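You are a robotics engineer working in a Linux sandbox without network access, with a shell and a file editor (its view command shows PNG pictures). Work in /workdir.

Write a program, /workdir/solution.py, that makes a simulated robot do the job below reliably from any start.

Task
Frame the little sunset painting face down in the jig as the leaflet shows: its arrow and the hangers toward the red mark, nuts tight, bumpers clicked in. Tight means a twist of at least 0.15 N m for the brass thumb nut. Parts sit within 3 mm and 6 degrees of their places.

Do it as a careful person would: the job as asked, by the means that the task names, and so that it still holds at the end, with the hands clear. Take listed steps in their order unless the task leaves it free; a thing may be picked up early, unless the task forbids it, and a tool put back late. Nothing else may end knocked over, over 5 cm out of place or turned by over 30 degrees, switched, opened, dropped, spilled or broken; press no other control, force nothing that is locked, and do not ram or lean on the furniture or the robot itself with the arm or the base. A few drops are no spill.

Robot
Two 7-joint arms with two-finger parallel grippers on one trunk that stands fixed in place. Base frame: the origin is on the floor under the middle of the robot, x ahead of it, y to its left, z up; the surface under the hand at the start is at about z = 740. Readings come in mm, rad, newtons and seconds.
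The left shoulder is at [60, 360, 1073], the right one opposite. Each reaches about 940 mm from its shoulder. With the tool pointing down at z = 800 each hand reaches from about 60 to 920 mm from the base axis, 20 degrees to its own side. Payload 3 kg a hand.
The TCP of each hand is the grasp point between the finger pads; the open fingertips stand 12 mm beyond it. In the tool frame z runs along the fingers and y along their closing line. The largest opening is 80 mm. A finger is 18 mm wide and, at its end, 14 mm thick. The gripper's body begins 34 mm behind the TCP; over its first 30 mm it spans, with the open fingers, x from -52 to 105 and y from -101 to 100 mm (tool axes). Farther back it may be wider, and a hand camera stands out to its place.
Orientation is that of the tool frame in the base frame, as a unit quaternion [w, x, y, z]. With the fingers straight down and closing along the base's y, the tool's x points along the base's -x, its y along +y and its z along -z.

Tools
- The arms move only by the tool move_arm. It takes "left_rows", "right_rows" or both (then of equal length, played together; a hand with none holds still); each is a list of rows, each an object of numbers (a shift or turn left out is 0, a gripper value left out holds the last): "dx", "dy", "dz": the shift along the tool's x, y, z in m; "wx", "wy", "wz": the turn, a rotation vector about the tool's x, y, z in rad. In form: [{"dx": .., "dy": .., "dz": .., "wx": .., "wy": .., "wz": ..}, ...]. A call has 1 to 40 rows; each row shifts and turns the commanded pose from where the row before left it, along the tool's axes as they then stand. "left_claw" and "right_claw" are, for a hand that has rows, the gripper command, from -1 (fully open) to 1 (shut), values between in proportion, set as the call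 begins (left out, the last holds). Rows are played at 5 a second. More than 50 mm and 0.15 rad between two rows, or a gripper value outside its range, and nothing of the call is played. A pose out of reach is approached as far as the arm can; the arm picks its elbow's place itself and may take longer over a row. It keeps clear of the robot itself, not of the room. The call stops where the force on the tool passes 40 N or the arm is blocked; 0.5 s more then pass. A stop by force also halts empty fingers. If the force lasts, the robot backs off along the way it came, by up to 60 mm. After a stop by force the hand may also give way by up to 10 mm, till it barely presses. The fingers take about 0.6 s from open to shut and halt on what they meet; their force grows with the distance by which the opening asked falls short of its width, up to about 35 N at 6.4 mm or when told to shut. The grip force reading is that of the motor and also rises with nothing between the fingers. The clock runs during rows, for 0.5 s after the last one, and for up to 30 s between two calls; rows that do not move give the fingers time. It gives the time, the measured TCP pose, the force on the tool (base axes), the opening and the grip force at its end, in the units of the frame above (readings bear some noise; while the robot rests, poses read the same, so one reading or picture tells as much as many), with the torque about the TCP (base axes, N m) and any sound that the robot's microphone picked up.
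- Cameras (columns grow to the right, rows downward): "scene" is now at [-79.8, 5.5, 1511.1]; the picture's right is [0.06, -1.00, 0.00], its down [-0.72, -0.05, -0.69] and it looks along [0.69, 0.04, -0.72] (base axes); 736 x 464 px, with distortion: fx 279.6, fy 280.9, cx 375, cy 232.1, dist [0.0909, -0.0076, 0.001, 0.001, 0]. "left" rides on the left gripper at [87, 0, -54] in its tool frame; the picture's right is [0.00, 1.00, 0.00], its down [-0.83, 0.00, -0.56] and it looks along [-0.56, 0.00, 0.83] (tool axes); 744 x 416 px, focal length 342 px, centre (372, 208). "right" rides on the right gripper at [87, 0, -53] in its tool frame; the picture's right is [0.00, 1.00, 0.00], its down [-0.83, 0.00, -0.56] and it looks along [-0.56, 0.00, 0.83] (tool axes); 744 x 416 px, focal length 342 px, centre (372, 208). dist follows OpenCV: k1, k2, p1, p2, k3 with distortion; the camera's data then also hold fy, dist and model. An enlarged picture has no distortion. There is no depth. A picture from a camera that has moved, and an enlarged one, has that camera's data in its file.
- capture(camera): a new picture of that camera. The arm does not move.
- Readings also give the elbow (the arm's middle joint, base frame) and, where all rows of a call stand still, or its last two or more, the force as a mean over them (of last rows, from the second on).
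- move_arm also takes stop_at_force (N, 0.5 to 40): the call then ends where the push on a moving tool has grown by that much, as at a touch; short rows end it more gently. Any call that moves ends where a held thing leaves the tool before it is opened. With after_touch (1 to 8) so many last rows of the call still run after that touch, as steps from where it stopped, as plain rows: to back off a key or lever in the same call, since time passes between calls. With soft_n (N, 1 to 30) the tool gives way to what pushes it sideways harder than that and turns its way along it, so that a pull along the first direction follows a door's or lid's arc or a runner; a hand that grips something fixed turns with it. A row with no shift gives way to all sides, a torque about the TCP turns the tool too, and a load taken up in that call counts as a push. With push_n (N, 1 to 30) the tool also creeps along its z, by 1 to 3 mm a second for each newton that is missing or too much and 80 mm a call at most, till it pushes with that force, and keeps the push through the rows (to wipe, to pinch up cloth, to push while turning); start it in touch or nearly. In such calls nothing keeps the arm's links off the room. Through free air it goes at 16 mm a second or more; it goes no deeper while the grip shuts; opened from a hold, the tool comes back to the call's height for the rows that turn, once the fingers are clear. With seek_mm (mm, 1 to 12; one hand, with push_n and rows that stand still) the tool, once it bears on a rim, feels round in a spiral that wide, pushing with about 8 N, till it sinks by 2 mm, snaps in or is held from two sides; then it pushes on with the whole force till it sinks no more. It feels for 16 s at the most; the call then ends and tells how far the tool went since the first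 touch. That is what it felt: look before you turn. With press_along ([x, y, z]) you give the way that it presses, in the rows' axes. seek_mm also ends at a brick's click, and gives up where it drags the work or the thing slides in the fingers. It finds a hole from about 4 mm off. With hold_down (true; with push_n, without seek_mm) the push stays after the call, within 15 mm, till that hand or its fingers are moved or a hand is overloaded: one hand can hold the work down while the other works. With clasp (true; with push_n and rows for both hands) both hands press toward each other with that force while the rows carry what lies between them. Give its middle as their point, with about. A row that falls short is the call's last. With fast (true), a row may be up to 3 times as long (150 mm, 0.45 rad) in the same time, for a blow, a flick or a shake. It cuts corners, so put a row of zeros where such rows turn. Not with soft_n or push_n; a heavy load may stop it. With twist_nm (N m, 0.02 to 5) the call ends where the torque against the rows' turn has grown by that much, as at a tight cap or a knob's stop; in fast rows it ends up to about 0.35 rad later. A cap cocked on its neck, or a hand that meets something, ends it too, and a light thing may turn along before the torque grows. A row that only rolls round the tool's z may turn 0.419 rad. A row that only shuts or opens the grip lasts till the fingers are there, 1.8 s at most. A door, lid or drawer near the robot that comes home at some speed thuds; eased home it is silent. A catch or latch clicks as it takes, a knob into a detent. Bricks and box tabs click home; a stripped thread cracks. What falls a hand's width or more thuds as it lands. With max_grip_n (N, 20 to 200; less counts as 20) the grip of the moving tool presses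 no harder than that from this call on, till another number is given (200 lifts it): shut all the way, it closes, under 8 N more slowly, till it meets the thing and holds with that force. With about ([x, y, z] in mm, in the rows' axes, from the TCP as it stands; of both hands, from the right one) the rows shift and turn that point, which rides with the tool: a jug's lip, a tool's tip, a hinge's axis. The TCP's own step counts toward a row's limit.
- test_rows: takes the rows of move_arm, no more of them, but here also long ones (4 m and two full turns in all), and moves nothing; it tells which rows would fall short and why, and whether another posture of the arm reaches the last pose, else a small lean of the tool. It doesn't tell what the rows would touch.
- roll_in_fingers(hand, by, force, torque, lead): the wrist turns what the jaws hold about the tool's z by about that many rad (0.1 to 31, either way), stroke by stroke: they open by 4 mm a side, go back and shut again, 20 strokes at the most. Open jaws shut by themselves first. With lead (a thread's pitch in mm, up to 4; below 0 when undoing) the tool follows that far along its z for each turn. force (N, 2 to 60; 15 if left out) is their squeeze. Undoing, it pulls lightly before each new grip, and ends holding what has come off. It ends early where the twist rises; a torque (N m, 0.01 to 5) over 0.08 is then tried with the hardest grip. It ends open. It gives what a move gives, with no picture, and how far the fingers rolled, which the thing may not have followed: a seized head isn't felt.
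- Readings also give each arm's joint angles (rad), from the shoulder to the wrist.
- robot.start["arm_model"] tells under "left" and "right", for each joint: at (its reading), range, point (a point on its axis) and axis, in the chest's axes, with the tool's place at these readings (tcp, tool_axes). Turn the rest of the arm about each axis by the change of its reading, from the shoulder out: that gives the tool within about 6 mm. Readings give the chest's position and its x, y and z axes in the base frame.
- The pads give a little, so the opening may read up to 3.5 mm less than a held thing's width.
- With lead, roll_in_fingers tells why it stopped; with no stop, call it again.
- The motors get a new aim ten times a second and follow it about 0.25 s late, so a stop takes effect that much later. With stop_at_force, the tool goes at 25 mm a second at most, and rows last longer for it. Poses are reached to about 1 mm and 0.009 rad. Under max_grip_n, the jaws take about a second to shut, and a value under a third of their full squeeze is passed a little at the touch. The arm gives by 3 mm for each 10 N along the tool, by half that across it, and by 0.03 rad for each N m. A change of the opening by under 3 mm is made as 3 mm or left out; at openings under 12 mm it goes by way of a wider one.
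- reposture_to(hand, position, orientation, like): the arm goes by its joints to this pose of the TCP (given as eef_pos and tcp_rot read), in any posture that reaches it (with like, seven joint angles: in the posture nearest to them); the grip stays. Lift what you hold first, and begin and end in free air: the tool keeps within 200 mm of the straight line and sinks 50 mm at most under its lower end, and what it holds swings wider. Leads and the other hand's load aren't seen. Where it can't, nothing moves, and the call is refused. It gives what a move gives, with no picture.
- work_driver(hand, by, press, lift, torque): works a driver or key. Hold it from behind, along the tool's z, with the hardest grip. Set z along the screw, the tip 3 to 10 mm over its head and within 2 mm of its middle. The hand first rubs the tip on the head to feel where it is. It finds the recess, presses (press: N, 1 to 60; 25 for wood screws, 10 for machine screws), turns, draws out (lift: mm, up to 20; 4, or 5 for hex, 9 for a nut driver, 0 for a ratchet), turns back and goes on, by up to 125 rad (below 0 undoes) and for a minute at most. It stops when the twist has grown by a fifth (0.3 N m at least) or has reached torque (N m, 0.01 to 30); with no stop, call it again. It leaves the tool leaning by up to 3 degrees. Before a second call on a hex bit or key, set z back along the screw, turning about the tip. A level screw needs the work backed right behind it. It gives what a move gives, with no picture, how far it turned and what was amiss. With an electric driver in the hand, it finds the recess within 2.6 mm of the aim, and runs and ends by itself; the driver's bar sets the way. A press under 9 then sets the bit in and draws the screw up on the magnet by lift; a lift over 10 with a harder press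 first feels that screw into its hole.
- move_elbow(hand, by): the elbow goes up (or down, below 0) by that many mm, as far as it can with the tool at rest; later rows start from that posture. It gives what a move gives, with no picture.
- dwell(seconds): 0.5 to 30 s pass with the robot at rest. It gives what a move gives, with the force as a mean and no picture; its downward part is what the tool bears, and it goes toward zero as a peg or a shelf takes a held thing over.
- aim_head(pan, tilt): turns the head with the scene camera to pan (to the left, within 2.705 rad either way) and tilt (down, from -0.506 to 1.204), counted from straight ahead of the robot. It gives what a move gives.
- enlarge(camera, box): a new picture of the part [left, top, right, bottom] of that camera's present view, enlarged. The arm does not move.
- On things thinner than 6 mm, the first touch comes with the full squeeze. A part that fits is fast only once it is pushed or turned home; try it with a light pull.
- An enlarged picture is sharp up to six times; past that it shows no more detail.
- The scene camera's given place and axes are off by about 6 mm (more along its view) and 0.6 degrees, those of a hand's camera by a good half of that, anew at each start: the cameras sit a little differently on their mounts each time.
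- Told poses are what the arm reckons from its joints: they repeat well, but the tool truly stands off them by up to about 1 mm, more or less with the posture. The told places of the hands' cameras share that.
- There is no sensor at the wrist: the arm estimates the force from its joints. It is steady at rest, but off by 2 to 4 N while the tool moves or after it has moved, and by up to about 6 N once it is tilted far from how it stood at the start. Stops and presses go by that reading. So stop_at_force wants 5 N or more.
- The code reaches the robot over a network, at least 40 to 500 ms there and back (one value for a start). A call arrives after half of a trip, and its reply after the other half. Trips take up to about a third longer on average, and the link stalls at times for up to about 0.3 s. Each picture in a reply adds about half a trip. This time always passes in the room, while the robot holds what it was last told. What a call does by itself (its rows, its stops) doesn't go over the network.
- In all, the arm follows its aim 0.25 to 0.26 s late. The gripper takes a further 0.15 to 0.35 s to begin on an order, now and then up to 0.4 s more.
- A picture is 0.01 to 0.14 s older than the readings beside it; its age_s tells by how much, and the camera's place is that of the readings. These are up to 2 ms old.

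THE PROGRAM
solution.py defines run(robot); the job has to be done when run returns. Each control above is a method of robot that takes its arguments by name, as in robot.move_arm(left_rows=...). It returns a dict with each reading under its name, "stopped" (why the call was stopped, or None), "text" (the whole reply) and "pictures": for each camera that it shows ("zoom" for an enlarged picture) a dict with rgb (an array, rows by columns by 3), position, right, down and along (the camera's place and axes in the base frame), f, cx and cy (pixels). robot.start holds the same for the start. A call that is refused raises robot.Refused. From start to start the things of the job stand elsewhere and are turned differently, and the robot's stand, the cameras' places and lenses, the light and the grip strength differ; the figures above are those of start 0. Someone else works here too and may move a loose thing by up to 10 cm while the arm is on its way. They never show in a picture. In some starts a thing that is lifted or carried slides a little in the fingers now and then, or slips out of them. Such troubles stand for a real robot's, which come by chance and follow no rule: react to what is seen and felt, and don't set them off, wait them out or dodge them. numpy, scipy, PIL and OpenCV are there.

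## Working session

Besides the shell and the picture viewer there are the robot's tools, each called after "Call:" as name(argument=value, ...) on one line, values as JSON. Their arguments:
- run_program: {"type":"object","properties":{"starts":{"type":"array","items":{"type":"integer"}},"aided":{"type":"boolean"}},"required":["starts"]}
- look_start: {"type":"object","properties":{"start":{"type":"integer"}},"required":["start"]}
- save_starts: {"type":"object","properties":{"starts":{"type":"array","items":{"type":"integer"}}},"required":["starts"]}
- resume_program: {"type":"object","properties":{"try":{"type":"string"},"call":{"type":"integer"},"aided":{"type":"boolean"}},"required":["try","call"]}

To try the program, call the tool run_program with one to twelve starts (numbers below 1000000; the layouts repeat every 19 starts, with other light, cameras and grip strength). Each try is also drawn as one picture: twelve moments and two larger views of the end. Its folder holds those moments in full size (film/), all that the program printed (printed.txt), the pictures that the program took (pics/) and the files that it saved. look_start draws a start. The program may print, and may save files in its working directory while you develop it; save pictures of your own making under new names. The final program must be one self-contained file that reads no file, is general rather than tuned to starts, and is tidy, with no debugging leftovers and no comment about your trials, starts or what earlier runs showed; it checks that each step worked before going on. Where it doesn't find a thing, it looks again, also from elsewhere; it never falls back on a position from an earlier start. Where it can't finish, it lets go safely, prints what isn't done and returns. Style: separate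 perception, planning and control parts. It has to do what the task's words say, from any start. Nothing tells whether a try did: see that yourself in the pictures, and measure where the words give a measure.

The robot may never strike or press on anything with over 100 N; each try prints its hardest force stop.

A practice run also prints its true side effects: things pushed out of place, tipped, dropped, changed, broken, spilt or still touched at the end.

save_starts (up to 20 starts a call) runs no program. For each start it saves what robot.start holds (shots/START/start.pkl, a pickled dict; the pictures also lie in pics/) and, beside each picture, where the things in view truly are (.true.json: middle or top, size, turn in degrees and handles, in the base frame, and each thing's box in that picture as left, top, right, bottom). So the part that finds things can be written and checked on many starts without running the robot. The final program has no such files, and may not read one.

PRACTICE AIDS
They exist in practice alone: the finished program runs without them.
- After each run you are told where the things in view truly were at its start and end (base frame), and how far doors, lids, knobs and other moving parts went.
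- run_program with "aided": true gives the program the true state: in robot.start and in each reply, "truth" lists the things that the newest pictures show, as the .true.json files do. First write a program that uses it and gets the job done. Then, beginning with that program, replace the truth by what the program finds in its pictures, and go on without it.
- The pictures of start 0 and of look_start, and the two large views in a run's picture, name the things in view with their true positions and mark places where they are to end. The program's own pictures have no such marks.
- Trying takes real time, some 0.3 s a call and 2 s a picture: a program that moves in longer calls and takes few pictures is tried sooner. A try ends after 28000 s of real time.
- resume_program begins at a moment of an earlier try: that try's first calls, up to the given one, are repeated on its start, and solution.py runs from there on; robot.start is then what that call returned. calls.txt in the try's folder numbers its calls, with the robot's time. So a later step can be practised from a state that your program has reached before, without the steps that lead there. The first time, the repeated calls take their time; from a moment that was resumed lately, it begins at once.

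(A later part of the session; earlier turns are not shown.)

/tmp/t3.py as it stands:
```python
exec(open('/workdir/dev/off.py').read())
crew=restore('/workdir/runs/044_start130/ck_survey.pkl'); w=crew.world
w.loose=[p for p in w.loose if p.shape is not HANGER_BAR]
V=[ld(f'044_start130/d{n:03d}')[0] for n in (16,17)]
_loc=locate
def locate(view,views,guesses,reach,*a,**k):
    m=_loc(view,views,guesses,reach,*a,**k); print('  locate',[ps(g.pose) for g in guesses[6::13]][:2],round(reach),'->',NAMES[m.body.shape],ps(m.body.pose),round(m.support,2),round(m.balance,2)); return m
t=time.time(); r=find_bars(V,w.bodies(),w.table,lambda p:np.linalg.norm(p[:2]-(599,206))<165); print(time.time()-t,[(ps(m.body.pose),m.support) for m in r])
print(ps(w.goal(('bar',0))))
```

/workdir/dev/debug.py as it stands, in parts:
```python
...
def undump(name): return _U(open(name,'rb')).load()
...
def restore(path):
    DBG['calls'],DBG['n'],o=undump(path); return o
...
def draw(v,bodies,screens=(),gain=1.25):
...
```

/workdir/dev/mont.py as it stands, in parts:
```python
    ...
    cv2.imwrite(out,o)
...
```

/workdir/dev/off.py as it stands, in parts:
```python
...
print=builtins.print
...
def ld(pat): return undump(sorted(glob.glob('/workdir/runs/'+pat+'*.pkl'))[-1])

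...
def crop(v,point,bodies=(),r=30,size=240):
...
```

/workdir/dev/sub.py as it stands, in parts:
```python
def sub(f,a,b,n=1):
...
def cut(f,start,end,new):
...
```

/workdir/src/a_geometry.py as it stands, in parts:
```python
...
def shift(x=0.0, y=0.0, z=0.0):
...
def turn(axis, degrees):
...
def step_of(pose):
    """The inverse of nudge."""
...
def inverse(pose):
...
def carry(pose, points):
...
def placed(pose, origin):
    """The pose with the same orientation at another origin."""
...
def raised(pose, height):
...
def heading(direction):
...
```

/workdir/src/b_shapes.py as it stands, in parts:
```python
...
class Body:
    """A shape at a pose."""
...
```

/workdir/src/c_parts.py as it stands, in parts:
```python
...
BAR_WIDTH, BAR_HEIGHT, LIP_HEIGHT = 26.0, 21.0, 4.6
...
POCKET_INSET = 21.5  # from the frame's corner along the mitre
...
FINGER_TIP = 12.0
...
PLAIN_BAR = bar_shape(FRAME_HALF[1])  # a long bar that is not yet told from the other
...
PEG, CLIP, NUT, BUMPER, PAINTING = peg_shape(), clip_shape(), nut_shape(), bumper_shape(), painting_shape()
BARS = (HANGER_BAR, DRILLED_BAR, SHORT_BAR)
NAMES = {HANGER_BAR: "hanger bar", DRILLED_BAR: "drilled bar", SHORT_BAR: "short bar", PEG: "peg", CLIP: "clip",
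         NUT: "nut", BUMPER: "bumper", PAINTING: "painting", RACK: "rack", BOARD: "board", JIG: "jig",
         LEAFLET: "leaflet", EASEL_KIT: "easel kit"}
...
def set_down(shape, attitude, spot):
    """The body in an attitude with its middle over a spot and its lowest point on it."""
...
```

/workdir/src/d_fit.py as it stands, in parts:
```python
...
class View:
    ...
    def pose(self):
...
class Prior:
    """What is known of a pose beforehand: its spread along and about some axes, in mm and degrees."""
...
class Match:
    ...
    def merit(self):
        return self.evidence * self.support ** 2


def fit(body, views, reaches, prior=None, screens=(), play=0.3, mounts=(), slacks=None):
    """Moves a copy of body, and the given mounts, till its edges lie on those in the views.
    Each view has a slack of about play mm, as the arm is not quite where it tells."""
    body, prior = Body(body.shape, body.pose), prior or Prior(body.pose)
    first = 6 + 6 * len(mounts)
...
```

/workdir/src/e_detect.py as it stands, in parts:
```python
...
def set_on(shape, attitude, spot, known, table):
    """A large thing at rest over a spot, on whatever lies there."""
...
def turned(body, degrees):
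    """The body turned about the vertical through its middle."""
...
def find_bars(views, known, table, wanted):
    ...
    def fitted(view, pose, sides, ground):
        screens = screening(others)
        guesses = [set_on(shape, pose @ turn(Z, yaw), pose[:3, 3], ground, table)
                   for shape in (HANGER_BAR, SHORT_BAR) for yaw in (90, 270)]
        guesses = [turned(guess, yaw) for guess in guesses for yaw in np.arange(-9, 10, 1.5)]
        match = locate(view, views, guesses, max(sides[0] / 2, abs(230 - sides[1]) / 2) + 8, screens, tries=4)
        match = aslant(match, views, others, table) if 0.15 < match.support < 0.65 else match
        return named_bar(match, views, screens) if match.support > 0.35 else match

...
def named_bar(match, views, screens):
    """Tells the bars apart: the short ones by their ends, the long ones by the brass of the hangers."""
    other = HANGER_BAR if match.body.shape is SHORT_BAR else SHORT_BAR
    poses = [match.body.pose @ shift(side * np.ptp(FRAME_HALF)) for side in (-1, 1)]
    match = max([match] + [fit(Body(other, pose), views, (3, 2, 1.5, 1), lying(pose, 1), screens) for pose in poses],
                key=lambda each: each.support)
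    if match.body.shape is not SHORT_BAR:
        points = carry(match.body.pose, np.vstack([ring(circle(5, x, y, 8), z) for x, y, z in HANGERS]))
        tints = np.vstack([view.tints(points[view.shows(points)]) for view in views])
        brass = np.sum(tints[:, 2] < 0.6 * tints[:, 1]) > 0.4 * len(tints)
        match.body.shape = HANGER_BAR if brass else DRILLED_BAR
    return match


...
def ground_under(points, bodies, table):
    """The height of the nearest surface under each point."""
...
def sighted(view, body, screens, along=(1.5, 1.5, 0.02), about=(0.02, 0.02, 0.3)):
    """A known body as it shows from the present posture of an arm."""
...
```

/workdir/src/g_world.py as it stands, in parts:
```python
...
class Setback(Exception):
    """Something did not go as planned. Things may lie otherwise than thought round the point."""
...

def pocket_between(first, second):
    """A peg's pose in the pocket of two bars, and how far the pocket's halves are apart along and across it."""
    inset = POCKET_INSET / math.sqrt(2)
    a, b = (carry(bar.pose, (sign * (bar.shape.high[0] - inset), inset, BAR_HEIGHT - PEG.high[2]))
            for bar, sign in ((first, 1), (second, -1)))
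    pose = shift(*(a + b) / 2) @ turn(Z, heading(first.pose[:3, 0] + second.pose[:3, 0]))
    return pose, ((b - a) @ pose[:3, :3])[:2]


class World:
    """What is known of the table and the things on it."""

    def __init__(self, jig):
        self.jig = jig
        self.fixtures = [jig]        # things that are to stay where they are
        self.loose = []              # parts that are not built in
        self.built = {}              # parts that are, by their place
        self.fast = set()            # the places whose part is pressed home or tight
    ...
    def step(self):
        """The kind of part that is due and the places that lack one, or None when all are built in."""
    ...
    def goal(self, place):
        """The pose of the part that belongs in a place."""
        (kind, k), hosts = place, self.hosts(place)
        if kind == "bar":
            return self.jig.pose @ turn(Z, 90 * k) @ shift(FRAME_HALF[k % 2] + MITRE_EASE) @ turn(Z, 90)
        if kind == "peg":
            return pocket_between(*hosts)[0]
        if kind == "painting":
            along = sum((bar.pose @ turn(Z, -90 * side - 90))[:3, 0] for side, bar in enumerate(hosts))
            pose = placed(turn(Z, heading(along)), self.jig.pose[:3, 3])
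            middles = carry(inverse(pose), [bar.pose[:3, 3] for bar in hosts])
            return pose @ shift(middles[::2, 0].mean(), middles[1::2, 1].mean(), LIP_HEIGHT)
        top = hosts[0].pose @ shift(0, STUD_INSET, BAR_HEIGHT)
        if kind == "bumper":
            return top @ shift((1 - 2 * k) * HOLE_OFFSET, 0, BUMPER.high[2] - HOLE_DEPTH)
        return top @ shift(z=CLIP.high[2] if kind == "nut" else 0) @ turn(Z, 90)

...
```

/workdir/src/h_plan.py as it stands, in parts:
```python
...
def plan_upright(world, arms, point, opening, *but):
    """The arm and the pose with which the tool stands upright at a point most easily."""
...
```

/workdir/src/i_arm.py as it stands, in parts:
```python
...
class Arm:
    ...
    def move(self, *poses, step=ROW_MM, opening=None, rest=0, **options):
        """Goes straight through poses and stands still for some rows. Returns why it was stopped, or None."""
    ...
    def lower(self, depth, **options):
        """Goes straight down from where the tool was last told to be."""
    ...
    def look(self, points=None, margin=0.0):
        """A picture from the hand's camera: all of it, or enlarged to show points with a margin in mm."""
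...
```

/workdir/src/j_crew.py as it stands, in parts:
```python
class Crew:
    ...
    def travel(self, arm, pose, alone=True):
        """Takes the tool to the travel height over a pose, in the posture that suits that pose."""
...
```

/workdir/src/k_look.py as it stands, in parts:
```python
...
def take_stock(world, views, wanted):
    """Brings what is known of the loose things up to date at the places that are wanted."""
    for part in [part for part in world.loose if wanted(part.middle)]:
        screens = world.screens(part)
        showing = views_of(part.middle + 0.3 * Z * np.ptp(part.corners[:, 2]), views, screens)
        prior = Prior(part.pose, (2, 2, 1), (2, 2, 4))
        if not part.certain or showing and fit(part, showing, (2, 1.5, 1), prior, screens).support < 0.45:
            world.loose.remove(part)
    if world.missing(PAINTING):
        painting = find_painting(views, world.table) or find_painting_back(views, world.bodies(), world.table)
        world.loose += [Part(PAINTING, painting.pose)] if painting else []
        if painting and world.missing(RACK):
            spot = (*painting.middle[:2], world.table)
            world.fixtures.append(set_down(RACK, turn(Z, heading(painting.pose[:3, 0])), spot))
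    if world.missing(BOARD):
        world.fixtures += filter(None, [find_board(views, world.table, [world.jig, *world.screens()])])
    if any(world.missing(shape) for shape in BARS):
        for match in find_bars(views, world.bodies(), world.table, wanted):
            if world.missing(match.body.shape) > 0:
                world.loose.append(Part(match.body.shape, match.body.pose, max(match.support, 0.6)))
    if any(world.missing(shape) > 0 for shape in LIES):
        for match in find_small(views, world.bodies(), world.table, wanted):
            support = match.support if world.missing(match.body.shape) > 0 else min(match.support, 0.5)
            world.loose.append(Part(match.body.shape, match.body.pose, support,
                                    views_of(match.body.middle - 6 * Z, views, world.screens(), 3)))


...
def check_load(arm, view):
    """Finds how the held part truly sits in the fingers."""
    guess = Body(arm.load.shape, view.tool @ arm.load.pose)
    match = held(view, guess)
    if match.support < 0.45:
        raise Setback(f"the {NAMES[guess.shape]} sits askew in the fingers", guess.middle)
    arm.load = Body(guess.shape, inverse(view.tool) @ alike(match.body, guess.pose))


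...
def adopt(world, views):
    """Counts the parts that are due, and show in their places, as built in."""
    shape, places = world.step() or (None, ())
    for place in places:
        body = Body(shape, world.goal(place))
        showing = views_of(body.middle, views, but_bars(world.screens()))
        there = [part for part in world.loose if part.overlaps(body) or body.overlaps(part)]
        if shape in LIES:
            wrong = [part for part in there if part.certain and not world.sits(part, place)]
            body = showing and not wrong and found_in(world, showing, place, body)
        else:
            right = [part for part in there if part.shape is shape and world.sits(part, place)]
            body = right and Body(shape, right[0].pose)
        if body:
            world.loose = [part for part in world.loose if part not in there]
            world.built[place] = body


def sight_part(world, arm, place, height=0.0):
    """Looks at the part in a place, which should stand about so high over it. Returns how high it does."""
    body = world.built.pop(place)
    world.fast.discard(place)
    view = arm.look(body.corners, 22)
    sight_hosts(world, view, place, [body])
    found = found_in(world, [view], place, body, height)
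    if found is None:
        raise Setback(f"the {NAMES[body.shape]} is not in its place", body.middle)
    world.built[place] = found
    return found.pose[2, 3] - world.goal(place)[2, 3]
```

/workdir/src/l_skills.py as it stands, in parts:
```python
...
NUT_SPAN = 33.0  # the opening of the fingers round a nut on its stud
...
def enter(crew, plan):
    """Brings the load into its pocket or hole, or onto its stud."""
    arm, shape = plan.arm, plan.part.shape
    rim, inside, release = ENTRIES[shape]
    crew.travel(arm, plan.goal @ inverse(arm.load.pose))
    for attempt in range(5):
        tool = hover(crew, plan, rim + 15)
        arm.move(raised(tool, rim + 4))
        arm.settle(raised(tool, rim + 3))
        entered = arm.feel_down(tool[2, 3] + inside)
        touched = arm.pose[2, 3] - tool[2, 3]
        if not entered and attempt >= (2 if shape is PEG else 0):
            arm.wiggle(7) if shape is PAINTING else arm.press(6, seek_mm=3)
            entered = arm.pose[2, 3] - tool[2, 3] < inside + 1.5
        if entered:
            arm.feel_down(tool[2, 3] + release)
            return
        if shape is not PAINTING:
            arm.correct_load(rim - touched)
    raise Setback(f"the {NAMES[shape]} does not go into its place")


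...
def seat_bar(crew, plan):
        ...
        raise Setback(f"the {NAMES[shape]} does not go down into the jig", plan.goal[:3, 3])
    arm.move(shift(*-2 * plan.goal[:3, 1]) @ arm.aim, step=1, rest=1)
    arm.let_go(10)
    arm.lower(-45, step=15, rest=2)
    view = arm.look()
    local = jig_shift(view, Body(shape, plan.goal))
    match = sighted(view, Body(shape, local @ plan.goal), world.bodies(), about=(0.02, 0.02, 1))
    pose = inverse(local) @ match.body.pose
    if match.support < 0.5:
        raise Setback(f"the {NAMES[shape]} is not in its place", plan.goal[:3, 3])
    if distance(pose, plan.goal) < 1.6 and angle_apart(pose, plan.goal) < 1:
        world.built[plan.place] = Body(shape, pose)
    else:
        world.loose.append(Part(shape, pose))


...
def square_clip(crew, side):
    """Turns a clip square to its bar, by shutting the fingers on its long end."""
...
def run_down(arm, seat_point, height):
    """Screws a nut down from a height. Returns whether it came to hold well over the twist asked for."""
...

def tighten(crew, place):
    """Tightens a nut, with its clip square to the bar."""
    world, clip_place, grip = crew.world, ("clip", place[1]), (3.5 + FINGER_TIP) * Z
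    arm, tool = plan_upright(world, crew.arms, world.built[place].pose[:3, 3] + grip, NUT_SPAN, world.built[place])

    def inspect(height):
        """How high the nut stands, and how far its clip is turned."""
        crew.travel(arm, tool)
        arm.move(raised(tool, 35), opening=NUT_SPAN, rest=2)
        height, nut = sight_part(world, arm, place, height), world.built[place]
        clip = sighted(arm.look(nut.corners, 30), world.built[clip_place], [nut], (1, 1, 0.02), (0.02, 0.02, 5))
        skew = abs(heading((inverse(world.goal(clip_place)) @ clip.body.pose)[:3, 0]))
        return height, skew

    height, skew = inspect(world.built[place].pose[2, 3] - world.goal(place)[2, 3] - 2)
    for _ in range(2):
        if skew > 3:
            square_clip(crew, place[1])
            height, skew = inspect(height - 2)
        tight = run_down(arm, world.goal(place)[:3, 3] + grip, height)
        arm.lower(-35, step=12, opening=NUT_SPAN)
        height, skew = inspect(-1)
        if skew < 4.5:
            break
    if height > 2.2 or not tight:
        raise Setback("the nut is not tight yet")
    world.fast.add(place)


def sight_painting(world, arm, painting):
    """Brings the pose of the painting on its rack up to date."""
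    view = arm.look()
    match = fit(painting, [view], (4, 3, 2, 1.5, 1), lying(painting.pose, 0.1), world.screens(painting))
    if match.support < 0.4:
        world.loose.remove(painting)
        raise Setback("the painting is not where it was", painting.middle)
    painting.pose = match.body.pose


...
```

```bash
cd /workdir && ls runs/044_start128 | grep -v "^d[0-9]" ; cat > /tmp/t4.py <<'E'
exec(open('/workdir/dev/off.py').read())
ims=[]
for s in range(120,130):
  try: crew=restore(f'/workdir/runs/044_start{s}/ck_nuts.pkl')
  except Exception as e: print(s,e); continue
  w=crew.world
  for f in sorted(glob.glob(f'/workdir/runs/044_start{s}/d*skew_clip.pkl')):
    v,(b,)=undump(f)
    k=min(range(4),key=lambda k:np.linalg.norm(w.goal(('clip',k))[:2,3]-b.pose[:2,3]))
    g=w.goal(('clip',k)); g=placed(g,b.pose[:3,3])
    nut=Body(NUT,raised(g,5.7+3))
    out=[]
    for yaw in (-10,-5,0,5,10):
        m=sighted(v,Body(CLIP,g@turn(Z,yaw)),[nut],(1,1,0.02),(0.02,0.02,5))
        out.append(f"{heading((inverse(g)@m.body.pose)[:3,0]):5.1f}/{m.support:.2f}")
    print(s,os.path.basename(f)[:4],k,f"{heading((inverse(g)@b.pose)[:3,0]):5.1f} |",*out)
    if (s,os.path.basename(f)[:4]) in ((121,'d178'),(128,'d186'),(128,'d181'),(128,'d176')): ims.append(crop(v,b.middle,[b],35,420))
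cv2.imwrite('/tmp/a.png',np.hstack(ims))
E
python3 /tmp/t4.py
```

```text
calls.txt
ck_bars.pkl
ck_clips.pkl
ck_nuts.pkl
ck_painting.pkl
ck_pegs.pkl
ck_survey.pkl
film
film.png
log.txt
pics
printed.txt
solution.py
120 d129 3   0.1 |  -7.1/0.44  -2.2/0.68   0.2/0.82   0.3/0.82   2.6/0.62
120 d134 3   1.0 |  -8.4/0.33  -3.4/0.38   1.1/0.58   1.4/0.61   5.1/0.41
120 d148 2   0.5 |  -5.1/0.36   1.1/0.82   1.1/0.82   1.1/0.82   1.2/0.82
120 d153 2   0.2 |  -2.0/0.55   0.8/0.83   0.8/0.83   0.8/0.83   0.9/0.83
120 d167 0   0.0 |  -5.0/0.40  -0.6/0.84  -0.6/0.85  -0.6/0.86   6.5/0.33
120 d172 0  -0.7 |  -4.1/0.50  -1.3/0.79  -1.3/0.80  -1.3/0.80   5.9/0.39
120 d186 1  -1.0 |  -1.1/0.78  -1.0/0.79  -1.0/0.79   1.6/0.66   7.1/0.46
120 d191 1  -2.9 |  -3.0/0.80  -2.9/0.80  -2.9/0.80  -0.2/0.67   6.6/0.34
121 d127 3   0.8 |  -1.4/0.80   0.2/0.87   0.6/0.87   1.6/0.85   2.7/0.82
121 d132 3  -0.6 |  -1.3/0.87  -0.7/0.91  -0.6/0.91  -0.6/0.91   0.4/0.86
121 d146 1   1.0 |  -0.7/0.54   0.8/0.70   0.8/0.70   0.9/0.70   6.1/0.45
121 d151 1  -0.7 |  -1.3/0.73  -1.1/0.73  -1.1/0.73  -1.1/0.73   2.2/0.52
121 d173 0   1.7 |  -4.8/0.32   1.7/0.73   1.6/0.73   1.6/0.73   1.9/0.74
121 d178 0  -3.6 |  -3.6/0.78  -3.7/0.75  -3.6/0.77  -3.5/0.78   5.2/0.33
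121 d217 2   0.5 |  -1.9/0.77   0.2/0.82   0.4/0.83   1.5/0.82   2.3/0.79
121 d222 2   0.4 |  -0.5/0.86   0.3/0.89   0.3/0.89   0.3/0.89   0.8/0.89
122 d133 3   0.8 |  -6.5/0.48  -0.0/0.85   0.8/0.86   1.2/0.86   2.0/0.85
122 d138 3   0.3 |  -3.9/0.59   0.2/0.76   0.3/0.76   0.3/0.76   1.1/0.70
122 d152 1   0.6 |  -1.4/0.53   0.1/0.72   0.2/0.72   0.2/0.72   7.4/0.45
122 d157 1   1.5 |  -1.9/0.51   0.9/0.71   1.0/0.72   1.0/0.71   4.0/0.59
122 d172 0   0.1 |  -6.0/0.33   0.2/0.81   0.3/0.81   0.4/0.81   0.5/0.80
122 d177 0  -0.6 |  -5.5/0.40  -0.2/0.82  -0.1/0.82  -0.1/0.81   0.5/0.77
122 d193 2   1.0 |  -2.7/0.58   0.7/0.73   1.0/0.73   1.1/0.73   2.1/0.72
122 d198 2   0.5 |  -0.4/0.80   0.4/0.84   0.5/0.84   0.5/0.84   0.5/0.84
123 d135 1   1.4 |  -2.1/0.62   1.3/0.80   1.4/0.79   1.4/0.80   5.3/0.59
123 d140 1  -0.4 |  -3.0/0.60  -0.5/0.79  -0.5/0.79  -0.2/0.78   4.9/0.48
123 d154 2  -0.4 |  -6.9/0.45  -4.3/0.46  -0.3/0.66   5.9/0.45   6.5/0.46
123 d159 2   1.7 |  -8.6/0.34   1.5/0.72   1.5/0.73   1.6/0.72   7.7/0.46
123 d173 3   1.2 |  -1.3/0.75   0.4/0.79   1.1/0.80   1.9/0.80   2.4/0.79
123 d178 3   2.2 |   1.5/0.88   2.2/0.93   2.2/0.93   2.2/0.93   2.2/0.93
123 d192 0   0.5 |  -7.4/0.36   0.8/0.82   0.8/0.83   0.8/0.83   1.1/0.80
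123 d197 0   0.7 |  -5.2/0.45   1.2/0.80   1.3/0.80   1.3/0.80   1.5/0.79
124 d154 3  -0.8 |  -2.5/0.72  -1.0/0.76  -0.3/0.76  -0.1/0.76   1.6/0.70
124 d159 3   0.1 |  -0.9/0.84   0.1/0.91   0.1/0.92   0.1/0.91   0.1/0.91
124 d173 2  -1.2 |  -1.7/0.84  -1.6/0.83  -1.6/0.83  -1.6/0.83   8.7/0.36
124 d178 2   0.3 |  -3.7/0.47  -0.0/0.79   0.0/0.79   0.0/0.79   0.3/0.79
124 d192 0   1.4 |   1.2/0.95   1.3/0.95   1.3/0.95   1.3/0.95   1.4/0.95
124 d197 0   1.2 |  -9.7/0.21   1.1/0.81   0.9/0.82   0.9/0.81   1.0/0.81
124 d211 1   1.8 |  -0.9/0.57   1.3/0.75   1.5/0.68   1.4/0.74   4.2/0.56
124 d216 1   0.3 |  -3.0/0.47  -0.5/0.58  -0.5/0.58  -0.4/0.58   5.2/0.33
125 d136 3   0.7 |  -1.4/0.75  -0.2/0.80   0.5/0.82   0.9/0.83   1.8/0.82
125 d141 3   2.0 |   1.0/0.78   2.0/0.82   2.0/0.82   2.0/0.82   2.0/0.81
125 d155 2  -0.9 |  -2.5/0.58  -0.1/0.81  -0.1/0.81  -0.1/0.81   0.0/0.81
125 d160 2  -0.2 |  -1.9/0.58   0.6/0.83   0.6/0.83   0.6/0.83   0.8/0.83
125 d190 1  -0.9 |  -2.4/0.59  -0.4/0.77  -0.4/0.78   2.6/0.58   6.6/0.43
125 d195 1  -1.1 |  -2.7/0.63  -0.7/0.80  -0.6/0.80   1.6/0.66   3.3/0.59
125 d216 0  -0.5 |  -3.1/0.48  -0.0/0.84  -0.0/0.84  -0.0/0.84   0.9/0.77
125 d221 0  -0.8 |  -3.6/0.51  -0.3/0.80  -0.3/0.80  -0.3/0.80   4.0/0.47
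126 d129 3   0.2 |  -4.9/0.59  -1.1/0.74   0.1/0.76   0.7/0.76   3.3/0.64
126 d134 3   0.4 |  -0.6/0.87   0.4/0.92   0.4/0.92   0.4/0.92   0.4/0.92
126 d148 2   0.5 |  -6.4/0.37   2.0/0.83   2.0/0.83   2.0/0.83   2.0/0.83
126 d153 2  -1.0 |  -4.2/0.45   0.4/0.79   0.5/0.80   0.5/0.80   2.9/0.57
126 d167 1  -2.1 |  -4.5/0.39  -1.3/0.79  -1.2/0.79  -1.2/0.68   6.9/0.39
126 d172 1  -3.2 |  -2.6/0.79  -2.4/0.81  -2.4/0.81  -0.3/0.48   6.7/0.40
126 d186 0   0.2 |  -7.7/0.31   0.3/0.80   0.3/0.80   0.3/0.80   1.0/0.79
126 d191 0   1.0 |  -5.6/0.36   1.2/0.85   1.2/0.85   1.2/0.85   1.4/0.84
127 d130 3   0.7 |  -1.6/0.83   0.3/0.91   0.7/0.91   0.9/0.90   1.8/0.89
127 d135 3   0.3 |   0.2/0.91   0.2/0.91   0.2/0.91   0.2/0.91   0.2/0.91
127 d149 2   0.0 |  -7.6/0.36   1.2/0.84   1.2/0.84   1.2/0.84   1.3/0.84
127 d154 2  -0.0 |  -6.3/0.38   1.2/0.82   1.2/0.82   1.2/0.82   1.3/0.82
127 d168 1  -0.5 |  -1.5/0.69  -1.0/0.71  -1.0/0.71   1.9/0.56   7.5/0.42
127 d173 1  -1.6 |  -2.2/0.74  -2.2/0.75  -2.2/0.75   0.8/0.60   4.2/0.38
127 d204 0   1.8 |  -7.7/0.32   2.0/0.83   2.1/0.82   2.1/0.82   2.2/0.82
127 d209 0   0.7 |  -4.9/0.42   1.3/0.82   1.4/0.82   1.4/0.82   1.7/0.81
128 d134 1   0.7 |  -2.3/0.56   1.0/0.81   1.0/0.81   1.0/0.81   4.3/0.61
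128 d139 1   0.2 |  -2.4/0.60   0.4/0.86   0.4/0.86   0.4/0.86   3.5/0.67
128 d153 2  -0.7 |  -3.5/0.48   0.9/0.87   1.0/0.86   1.1/0.86   5.4/0.41
128 d158 2   1.2 |  -1.7/0.66   0.3/0.86   0.3/0.86   0.4/0.87   2.4/0.60
128 d176 0   4.7 |  -7.9/0.31   2.2/0.79   2.1/0.78   2.1/0.79   2.3/0.80
128 d181 0   3.9 |  -8.4/0.34   1.4/0.77   1.3/0.81   1.4/0.77   1.7/0.79
128 d186 0  -2.8 |  -6.8/0.48  -5.5/0.48   0.8/0.79   1.5/0.74   7.4/0.43
128 d202 3  -0.2 |  -6.6/0.53  -0.3/0.87  -0.2/0.86  -0.2/0.86   2.3/0.67
128 d207 3  -2.4 |  -2.5/0.88  -2.4/0.87  -2.4/0.87  -2.3/0.88   0.7/0.64
129 d129 3   0.1 |  -2.0/0.67  -0.1/0.74  -0.0/0.74   0.6/0.73   2.0/0.67
129 d134 3   0.3 |  -2.1/0.66   0.3/0.74   0.3/0.74   0.3/0.74   1.7/0.68
129 d148 1  -0.1 |  -2.1/0.61  -0.0/0.79   0.0/0.79   2.4/0.64   6.8/0.48
129 d153 1   2.1 |  -0.9/0.59   2.2/0.84   2.2/0.83   2.2/0.83   2.3/0.83
129 d167 0  -1.2 |  -1.1/0.88  -1.0/0.88  -1.0/0.88  -1.0/0.88   2.5/0.54
129 d172 0  -0.7 |  -4.1/0.44  -0.4/0.86  -0.4/0.86  -0.4/0.86   4.6/0.44
129 d186 2   1.5 |  -7.6/0.36   1.6/0.82   1.7/0.82   1.7/0.82   1.7/0.82
129 d191 2   3.1 |  -7.3/0.35   2.7/0.80   3.0/0.81   3.0/0.81   3.1/0.81
```

View /tmp/a.png

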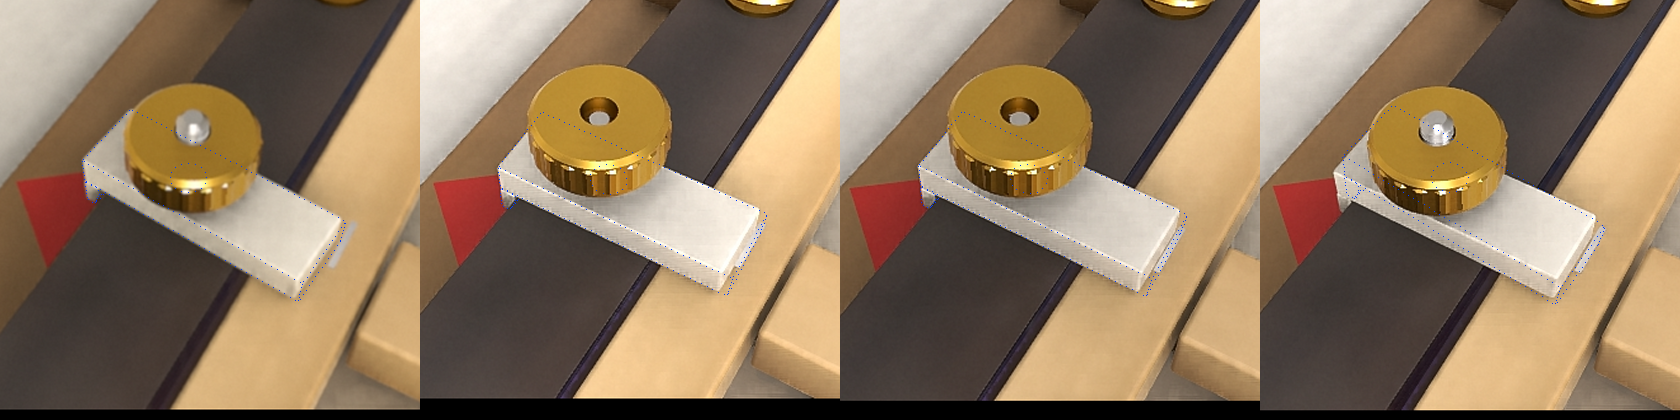

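```bash
cd /workdir && cp -r src old/src_044b && cat > /tmp/e1.py <<'E'
exec(open('/workdir/dev/sub.py').read())
# 1. bars
sub('e_detect.py','''        guesses = [set_on(shape, pose @ turn(Z, yaw), pose[:3, 3], ground, table)
                   for shape in (HANGER_BAR, SHORT_BAR) for yaw in (90, 270)]
''','''        attitudes = list(itertools.product((PLAIN_BAR, SHORT_BAR), (pose @ turn(Z, 90), pose @ turn(Z, 270))))
        floor = np.r_[pose[:2, 3], ground_under((*pose[:2, 3], table + 5), ground, table)]
        guesses = [set_down(shape, attitude, floor) for shape, attitude in attitudes]
        guesses += [set_on(shape, attitude, pose[:3, 3], ground, table) for shape, attitude in attitudes if ground]
''')
sub('e_detect.py','other = HANGER_BAR if match.body.shape is SHORT_BAR else SHORT_BAR','other = PLAIN_BAR if match.body.shape is SHORT_BAR else SHORT_BAR')
# 2. credit
sub('d_fit.py','''        return self.evidence * self.support ** 2
''','''        return self.evidence * self.support ** 2

    @property
    def credit(self):
        """The support, less what a bar owes to its long edges alone: they also show when it is off along them."""
        return self.support * (min(1.0, self.balance / 0.4) if self.body.shape in BARS else 1.0)
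''')
sub('k_look.py','prior, screens).support < 0.45:','prior, screens).credit < 0.45:')
sub('k_look.py','''    if match.support < 0.5:
        world.loose.remove(part)''','''    if match.credit < 0.5:
        world.loose.remove(part)''')
sub('k_look.py','''    if match.support < 0.45:
        raise Setback(f"the {NAMES[guess.shape]} sits''','''    if match.credit < 0.45:
        raise Setback(f"the {NAMES[guess.shape]} sits''')
sub('l_skills.py','''    if match.support < 0.5:
        raise Setback(f"the {NAMES[shape]} is not in''','''    if match.credit < 0.5:
        raise Setback(f"the {NAMES[shape]} is not in''')
# 3. adopt
sub('k_look.py','''    """Counts the parts that are due, and show in their places, as built in."""
    shape, places = world.step() or (None, ())
    for place in places:''','''    """Counts the parts that are due, and show in their places, as built in. Bars are laid anew instead."""
    shape, places = world.step() or (None, ())
    for place in places if shape not in BARS else ():''')
sub('l_skills.py','does not go into its place")','does not go into its place", plan.goal[:3, 3])')
# 4.
cut('g_world.py','def pocket_between','class World','''def pocket_between(first, second):
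    """A peg's pose in the pocket of two bars."""
    inset = POCKET_INSET / math.sqrt(2)
    a, b = (carry(bar.pose, (sign * (bar.shape.high[0] - inset), inset, BAR_HEIGHT - PEG.high[2]))
            for bar, sign in ((first, 1), (second, -1)))
    return shift(*(a + b) / 2) @ turn(Z, heading(first.pose[:3, 0] + second.pose[:3, 0]))


''')
sub('g_world.py','pocket_between(*hosts)[0]','pocket_between(*hosts)')
# 5.
sub('k_look.py','''def sight_part(''','''def sight_skew(world, arm, side):
    """Looks how far the clip under a nut is turned from square to its bar, in degrees."""
    nut, goal = world.built["nut", side], world.goal(("clip", side))
    view = arm.look(nut.corners, 30)
    square = placed(goal, (*nut.pose[:2, 3], goal[2, 3]))
    matches = [sighted(view, Body(CLIP, square @ turn(Z, yaw)), [nut], (1, 1, 0.02), (0.02, 0.02, 5))
               for yaw in range(-15, 16, 5)]
    return abs(heading((inverse(goal) @ max(matches, key=lambda match: match.support).body.pose)[:3, 0]))


def sight_part(''')
cut('l_skills.py','def tighten(','def sight_painting','''def tighten(crew, place):
    """Tightens a nut, with its clip square to the bar."""
    world, side, grip = crew.world, place[1], (3.5 + FINGER_TIP) * Z
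    arm, tool = plan_upright(world, crew.arms, world.built[place].pose[:3, 3] + grip, NUT_SPAN, world.built[place])

    def inspect(height):
        """How high the nut stands, and how far its clip is turned."""
        crew.travel(arm, tool)
        arm.move(raised(tool, 35), opening=NUT_SPAN, rest=2)
        return sight_part(world, arm, place, height), sight_skew(world, arm, side)

    height, skew = inspect(world.built[place].pose[2, 3] - world.goal(place)[2, 3] - 2)
    for tolerance in (4, 4.5, 5):
        if skew > 3:
            square_clip(crew, side)
            height, skew = inspect(height - 2)
        tight = run_down(arm, world.goal(place)[:3, 3] + grip, height)
        arm.lower(-35, step=12, opening=NUT_SPAN)
        height, skew = inspect(-1)
        if skew < tolerance:
            break
    else:
        raise Setback("the clip is not square yet")
    if height > 2.2 or not tight:
        raise Setback("the nut is not tight yet")
    world.fast.add(place)


''')
E
python3 /tmp/e1.py && python3 /tmp/t3.py
```

```text
Traceback (most recent call last):
  File "/tmp/t3.py", line 8, in <module>
    t=time.time(); r=find_bars(V,w.bodies(),w.table,lambda p:np.linalg.norm(p[:2]-(599,206))<165); print(time.time()-t,[(ps(m.body.pose),m.support) for m in r])
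                     ~~~~~~~~~^^^^^^^^^^^^^^^^^^^^^^^^^^^^^^^^^^^^^^^^^^^^^^^^^^^^^^^^^^^^^^^^^^^
  File "/workdir/src/e_detect.py", line 138, in find_bars
    match = fitted(view, pose, sides, () if flats else others)
  File "/workdir/src/e_detect.py", line 127, in fitted
    match = locate(view, views, guesses, max(sides[0] / 2, abs(230 - sides[1]) / 2) + 8, screens, tries=4)
  File "/tmp/t3.py", line 7, in locate
    m=_loc(view,views,guesses,reach,*a,**k); print('  locate',[ps(g.pose) for g in guesses[6::13]][:2],round(reach),'->',NAMES[m.body.shape],ps(m.body.pose),round(m.support,2),round(m.balance,2)); return m
                                                                                                                         ~~~~~^^^^^^^^^^^^^^
KeyError: <__main__.Shape object at 0x7f197fdb1e50>
```

```bash
cd /workdir && sed -i 's/NAMES\[m.body.shape\]/NAMES.get(m.body.shape,"plain")/' /tmp/t3.py && python3 /tmp/t3.py
```

```text
  locate ['[623.23 206.03 751.83] [92.2  0.   0. ]', '[591.26 204.82 751.83] [-87.8   0.    0. ]'] 35 -> plain [613.5  205.51 751.46] [90.7  0.  -0. ] 0.68 0.85
  locate ['[641.64 205.88 751.82] [90.9  0.   0. ]', '[609.64 205.35 751.82] [-89.1   0.    0. ]'] 55 -> plain [646.57 178.88 755.9 ] [90. -0.  0.] 0.53 0.25
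2.975721836090088 [('[613.5  205.51 751.46] [90.7  0.  -0. ]', np.float64(0.6756339115036261))]
[616.   205.16 751.83] [90.  0.  0.]
```

```bash
cd /workdir && head -40 runs/044_start130/log.txt | cut -c1-160
```

```text
pa100/2.0 dr75 ha72 sh71 sh69 cl75 pe87 pe82 cl69 cl67/1.0 pe72 bu86/1.0 pe71/1.0 cl64/1.2 bu82/1.0 nu72 nu67 nu66 cl42/1.3 nu44/0.29 bu43/1.0 bu42/1.0 pe49/1.1
pa100/2.0 dr75 ha72 sh71 sh69 cl75 pe87 pe82 cl69 cl67/1.0 pe72 bu86/1.0 pe71/1.0 cl64/1.2 bu82/1.0 nu72 nu67 nu66 bu42/1.0 nu86/1.35 | missing {} ['ji', 'le', 
pa100/2.0 dr75 ha72 sh71 sh69 cl75 pe87 pe82 cl69 cl67/1.0 pe72 bu86/1.0 pe71/1.0 cl64/1.2 bu82/1.0 nu72 nu67 nu66 bu42/1.0 nu86/1.35 | missing {} ['ji', 'le', 
CHECKPOINT survey call 63 t=141.0 real=1194
[63 d3] hanger bar [636. 697. 760.] left lean 24 w26 -> ('bar', 0)
  d004_examine_hanger_bar s=0.86 [ 0.1  0.1  0.   0.  -0.  -0. ]
  d005_examine_hanger_bar s=0.85 [-0.1  0.   0.  -0.   0.   0. ]
  closed take 25.7
  d006_load_hanger_bar s=0.89 [-0.5  0.  -0.2  0.   0.9  0. ]
  d007_load_hanger_bar s=0.84 [-3.  -0.  -1.3  0.1  0.9 -0.1]
  d008_load_hanger_bar s=0.87 [-0.3 -0.  -0.2  0.  -0.7 -0.1]
  d009_load_hanger_bar s=0.88 [ 0.6  0.1  0.3  0.1 -0.  -0.3]
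[106 d9] ! [616. 205. 752.]
  d010_examine_hanger_bar s=0.89 [ 5.2 -0.3  0.  -0.  -0.   0.2]
Setback: the hanger bar does not go down into the jig.
pa100/2.0 dr75 sh71 sh69 cl75 pe87 pe82 cl69 cl67/1.0 pe72 bu86/1.0 pe71/1.0 cl64/1.2 bu82/1.0 nu72 nu67 nu66 bu42/1.0 nu86/1.35 ha89 | missing {} ['ji', 'le', 
[127 d12] hanger bar [638. 697. 760.] left lean 0 w26 -> ('bar', 0)
  d013_examine_hanger_bar s=0.87 [-0.6 -0.1 -0.  -0.   0.   0.2]
  d014_examine_hanger_bar s=0.89 [ 0.1  0.2  0.  -0.  -0.  -0. ]
  closed take 25.7
  d015_load_hanger_bar s=0.88 [-0.7  0.   0.  -0.   0.2 -0.2]
STOP[141] move_arm stopped in row 4 (left hand): the held thing left the tool; the commanded pose is now the measured one
[142 d15] ! [599. 206. 808.]
Setback: the hanger bar slipped out of the fingers.
pa100/2.0 dr75 sh71 sh69 cl75 pe87 pe82 cl69 cl67/1.0 pe72 bu86/1.0 pe71/1.0 cl64/1.2 bu82/1.0 nu72 nu67 nu66 bu42/1.0 nu86/1.35 | missing {'hanger bar': 1} ['j
pa100/2.0 dr75 sh71 sh69 cl75 pe87 pe82 cl69 cl67/1.0 pe72 bu86/1.0 pe71/1.0 cl64/1.2 bu82/1.0 nu72 nu67 nu66 bu42/1.0 nu86/1.35 | missing {'hanger bar': 1} ['j
pa100/2.0 dr75 sh71 sh69 cl75 pe87 pe82 cl69 cl67/1.0 pe72 bu86/1.0 pe71/1.0 cl64/1.2 bu82/1.0 nu72 nu67 nu66 bu42/1.0 nu86/1.35 | missing {'hanger bar': 1} ['j
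pa100/2.0 dr75 sh71 sh69 cl75 pe87 pe82 cl69 cl67/1.0 pe72 bu86/1.0 pe71/1.0 cl64/1.2 bu82/1.0 nu72 nu67 nu66 nu86/1.35 | missing {'hanger bar': 1} ['ji', 'le',
pa100/2.0 dr75 sh71 sh69 cl75 pe87 pe82 cl69 cl67/1.0 pe72 bu86/1.0 pe71/1.0 cl64/1.2 bu82/1.0 nu72 nu67 nu66 nu86/1.35 | missing {'hanger bar': 1} ['ji', 'le',
pa100/2.0 dr75 sh71 sh69 cl75 pe87 pe82 cl69 cl67/1.0 pe72 bu86/1.0 pe71/1.0 cl64/1.2 bu82/1.0 nu72 nu67 nu66 nu86/1.35 | missing {'hanger bar': 1} ['ji', 'le',
pa100/2.0 dr75 sh71 sh69 cl75 pe87 pe82 cl69 cl67/1.0 pe72 bu86/1.0 pe71/1.0 cl64/1.2 bu82/1.0 nu72 nu67 nu66 nu86/1.35 | missing {'hanger bar': 1} ['ji', 'le',
pa100/2.0 dr75 sh71 sh69 cl75 pe87 pe82 cl69 cl67/1.0 pe72 bu86/1.0 pe71/1.0 cl64/1.2 bu82/1.0 nu72 nu67 nu66 nu86/1.35 | missing {'hanger bar': 1} ['ji', 'le',
pa100/2.0 dr75 sh71 sh69 cl75 pe87 pe82 cl69 cl67/1.0 pe72 bu86/1.0 pe71/1.0 cl64/1.2 bu82/1.0 nu72 nu67 nu66 nu86/1.35 | missing {'hanger bar': 1} ['ji', 'le',
pa100/2.0 dr75 sh71 sh69 cl75 pe87 pe82 cl69 cl67/1.0 pe72 bu86/1.0 pe71/1.0 cl64/1.2 bu82/1.0 nu72 nu67 nu66 nu86/1.35 | missing {'hanger bar': 1} ['ji', 'le',
pa100/2.0 dr75 sh71 sh69 cl75 pe87 pe82 cl69 cl67/1.0 pe72 bu86/1.0 pe71/1.0 cl64/1.2 bu82/1.0 nu72 nu67 nu66 nu86/1.35 | missing {'hanger bar': 1} ['ji', 'le',
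pa100/2.0 dr75 sh71 sh69 cl75 pe87 pe82 cl69 cl67/1.0 pe72 bu86/1.0 pe71/1.0 cl64/1.2 bu82/1.0 nu72 nu67 nu66 nu86/1.35 | missing {'hanger bar': 1} ['ji', 'le',
pa100/2.0 dr75 sh71 sh69 cl75 pe87 pe82 cl69 cl67/1.0 pe72 bu86/1.0 pe71/1.0 cl64/1.2 bu82/1.0 nu72 nu67 nu66 nu86/1.35 | missing {'hanger bar': 1} ['ji', 'le',
pa100/2.0 dr75 sh71 sh69 cl75 pe87 pe82 cl69 cl67/1.0 pe72 bu86/1.0 pe71/1.0 cl64/1.2 bu82/1.0 nu72 nu67 nu66 nu86/1.35 | missing {'hanger bar': 1} ['ji', 'le',
pa100/2.0 dr75 sh71 sh69 cl75 pe87 pe82 cl69 cl67/1.0 pe72 bu86/1.0 pe71/1.0 cl64/1.2 bu82/1.0 nu72 nu67 nu66 nu86/1.35 | missing {'hanger bar': 1} ['ji', 'le',
pa100/2.0 dr75 sh71 sh69 cl75 pe87 pe82 cl69 cl67/1.0 pe72 bu86/1.0 pe71/1.0 cl64/1.2 bu82/1.0 nu72 nu67 nu66 nu86/1.35 | missing {'hanger bar': 1} ['ji', 'le',
```

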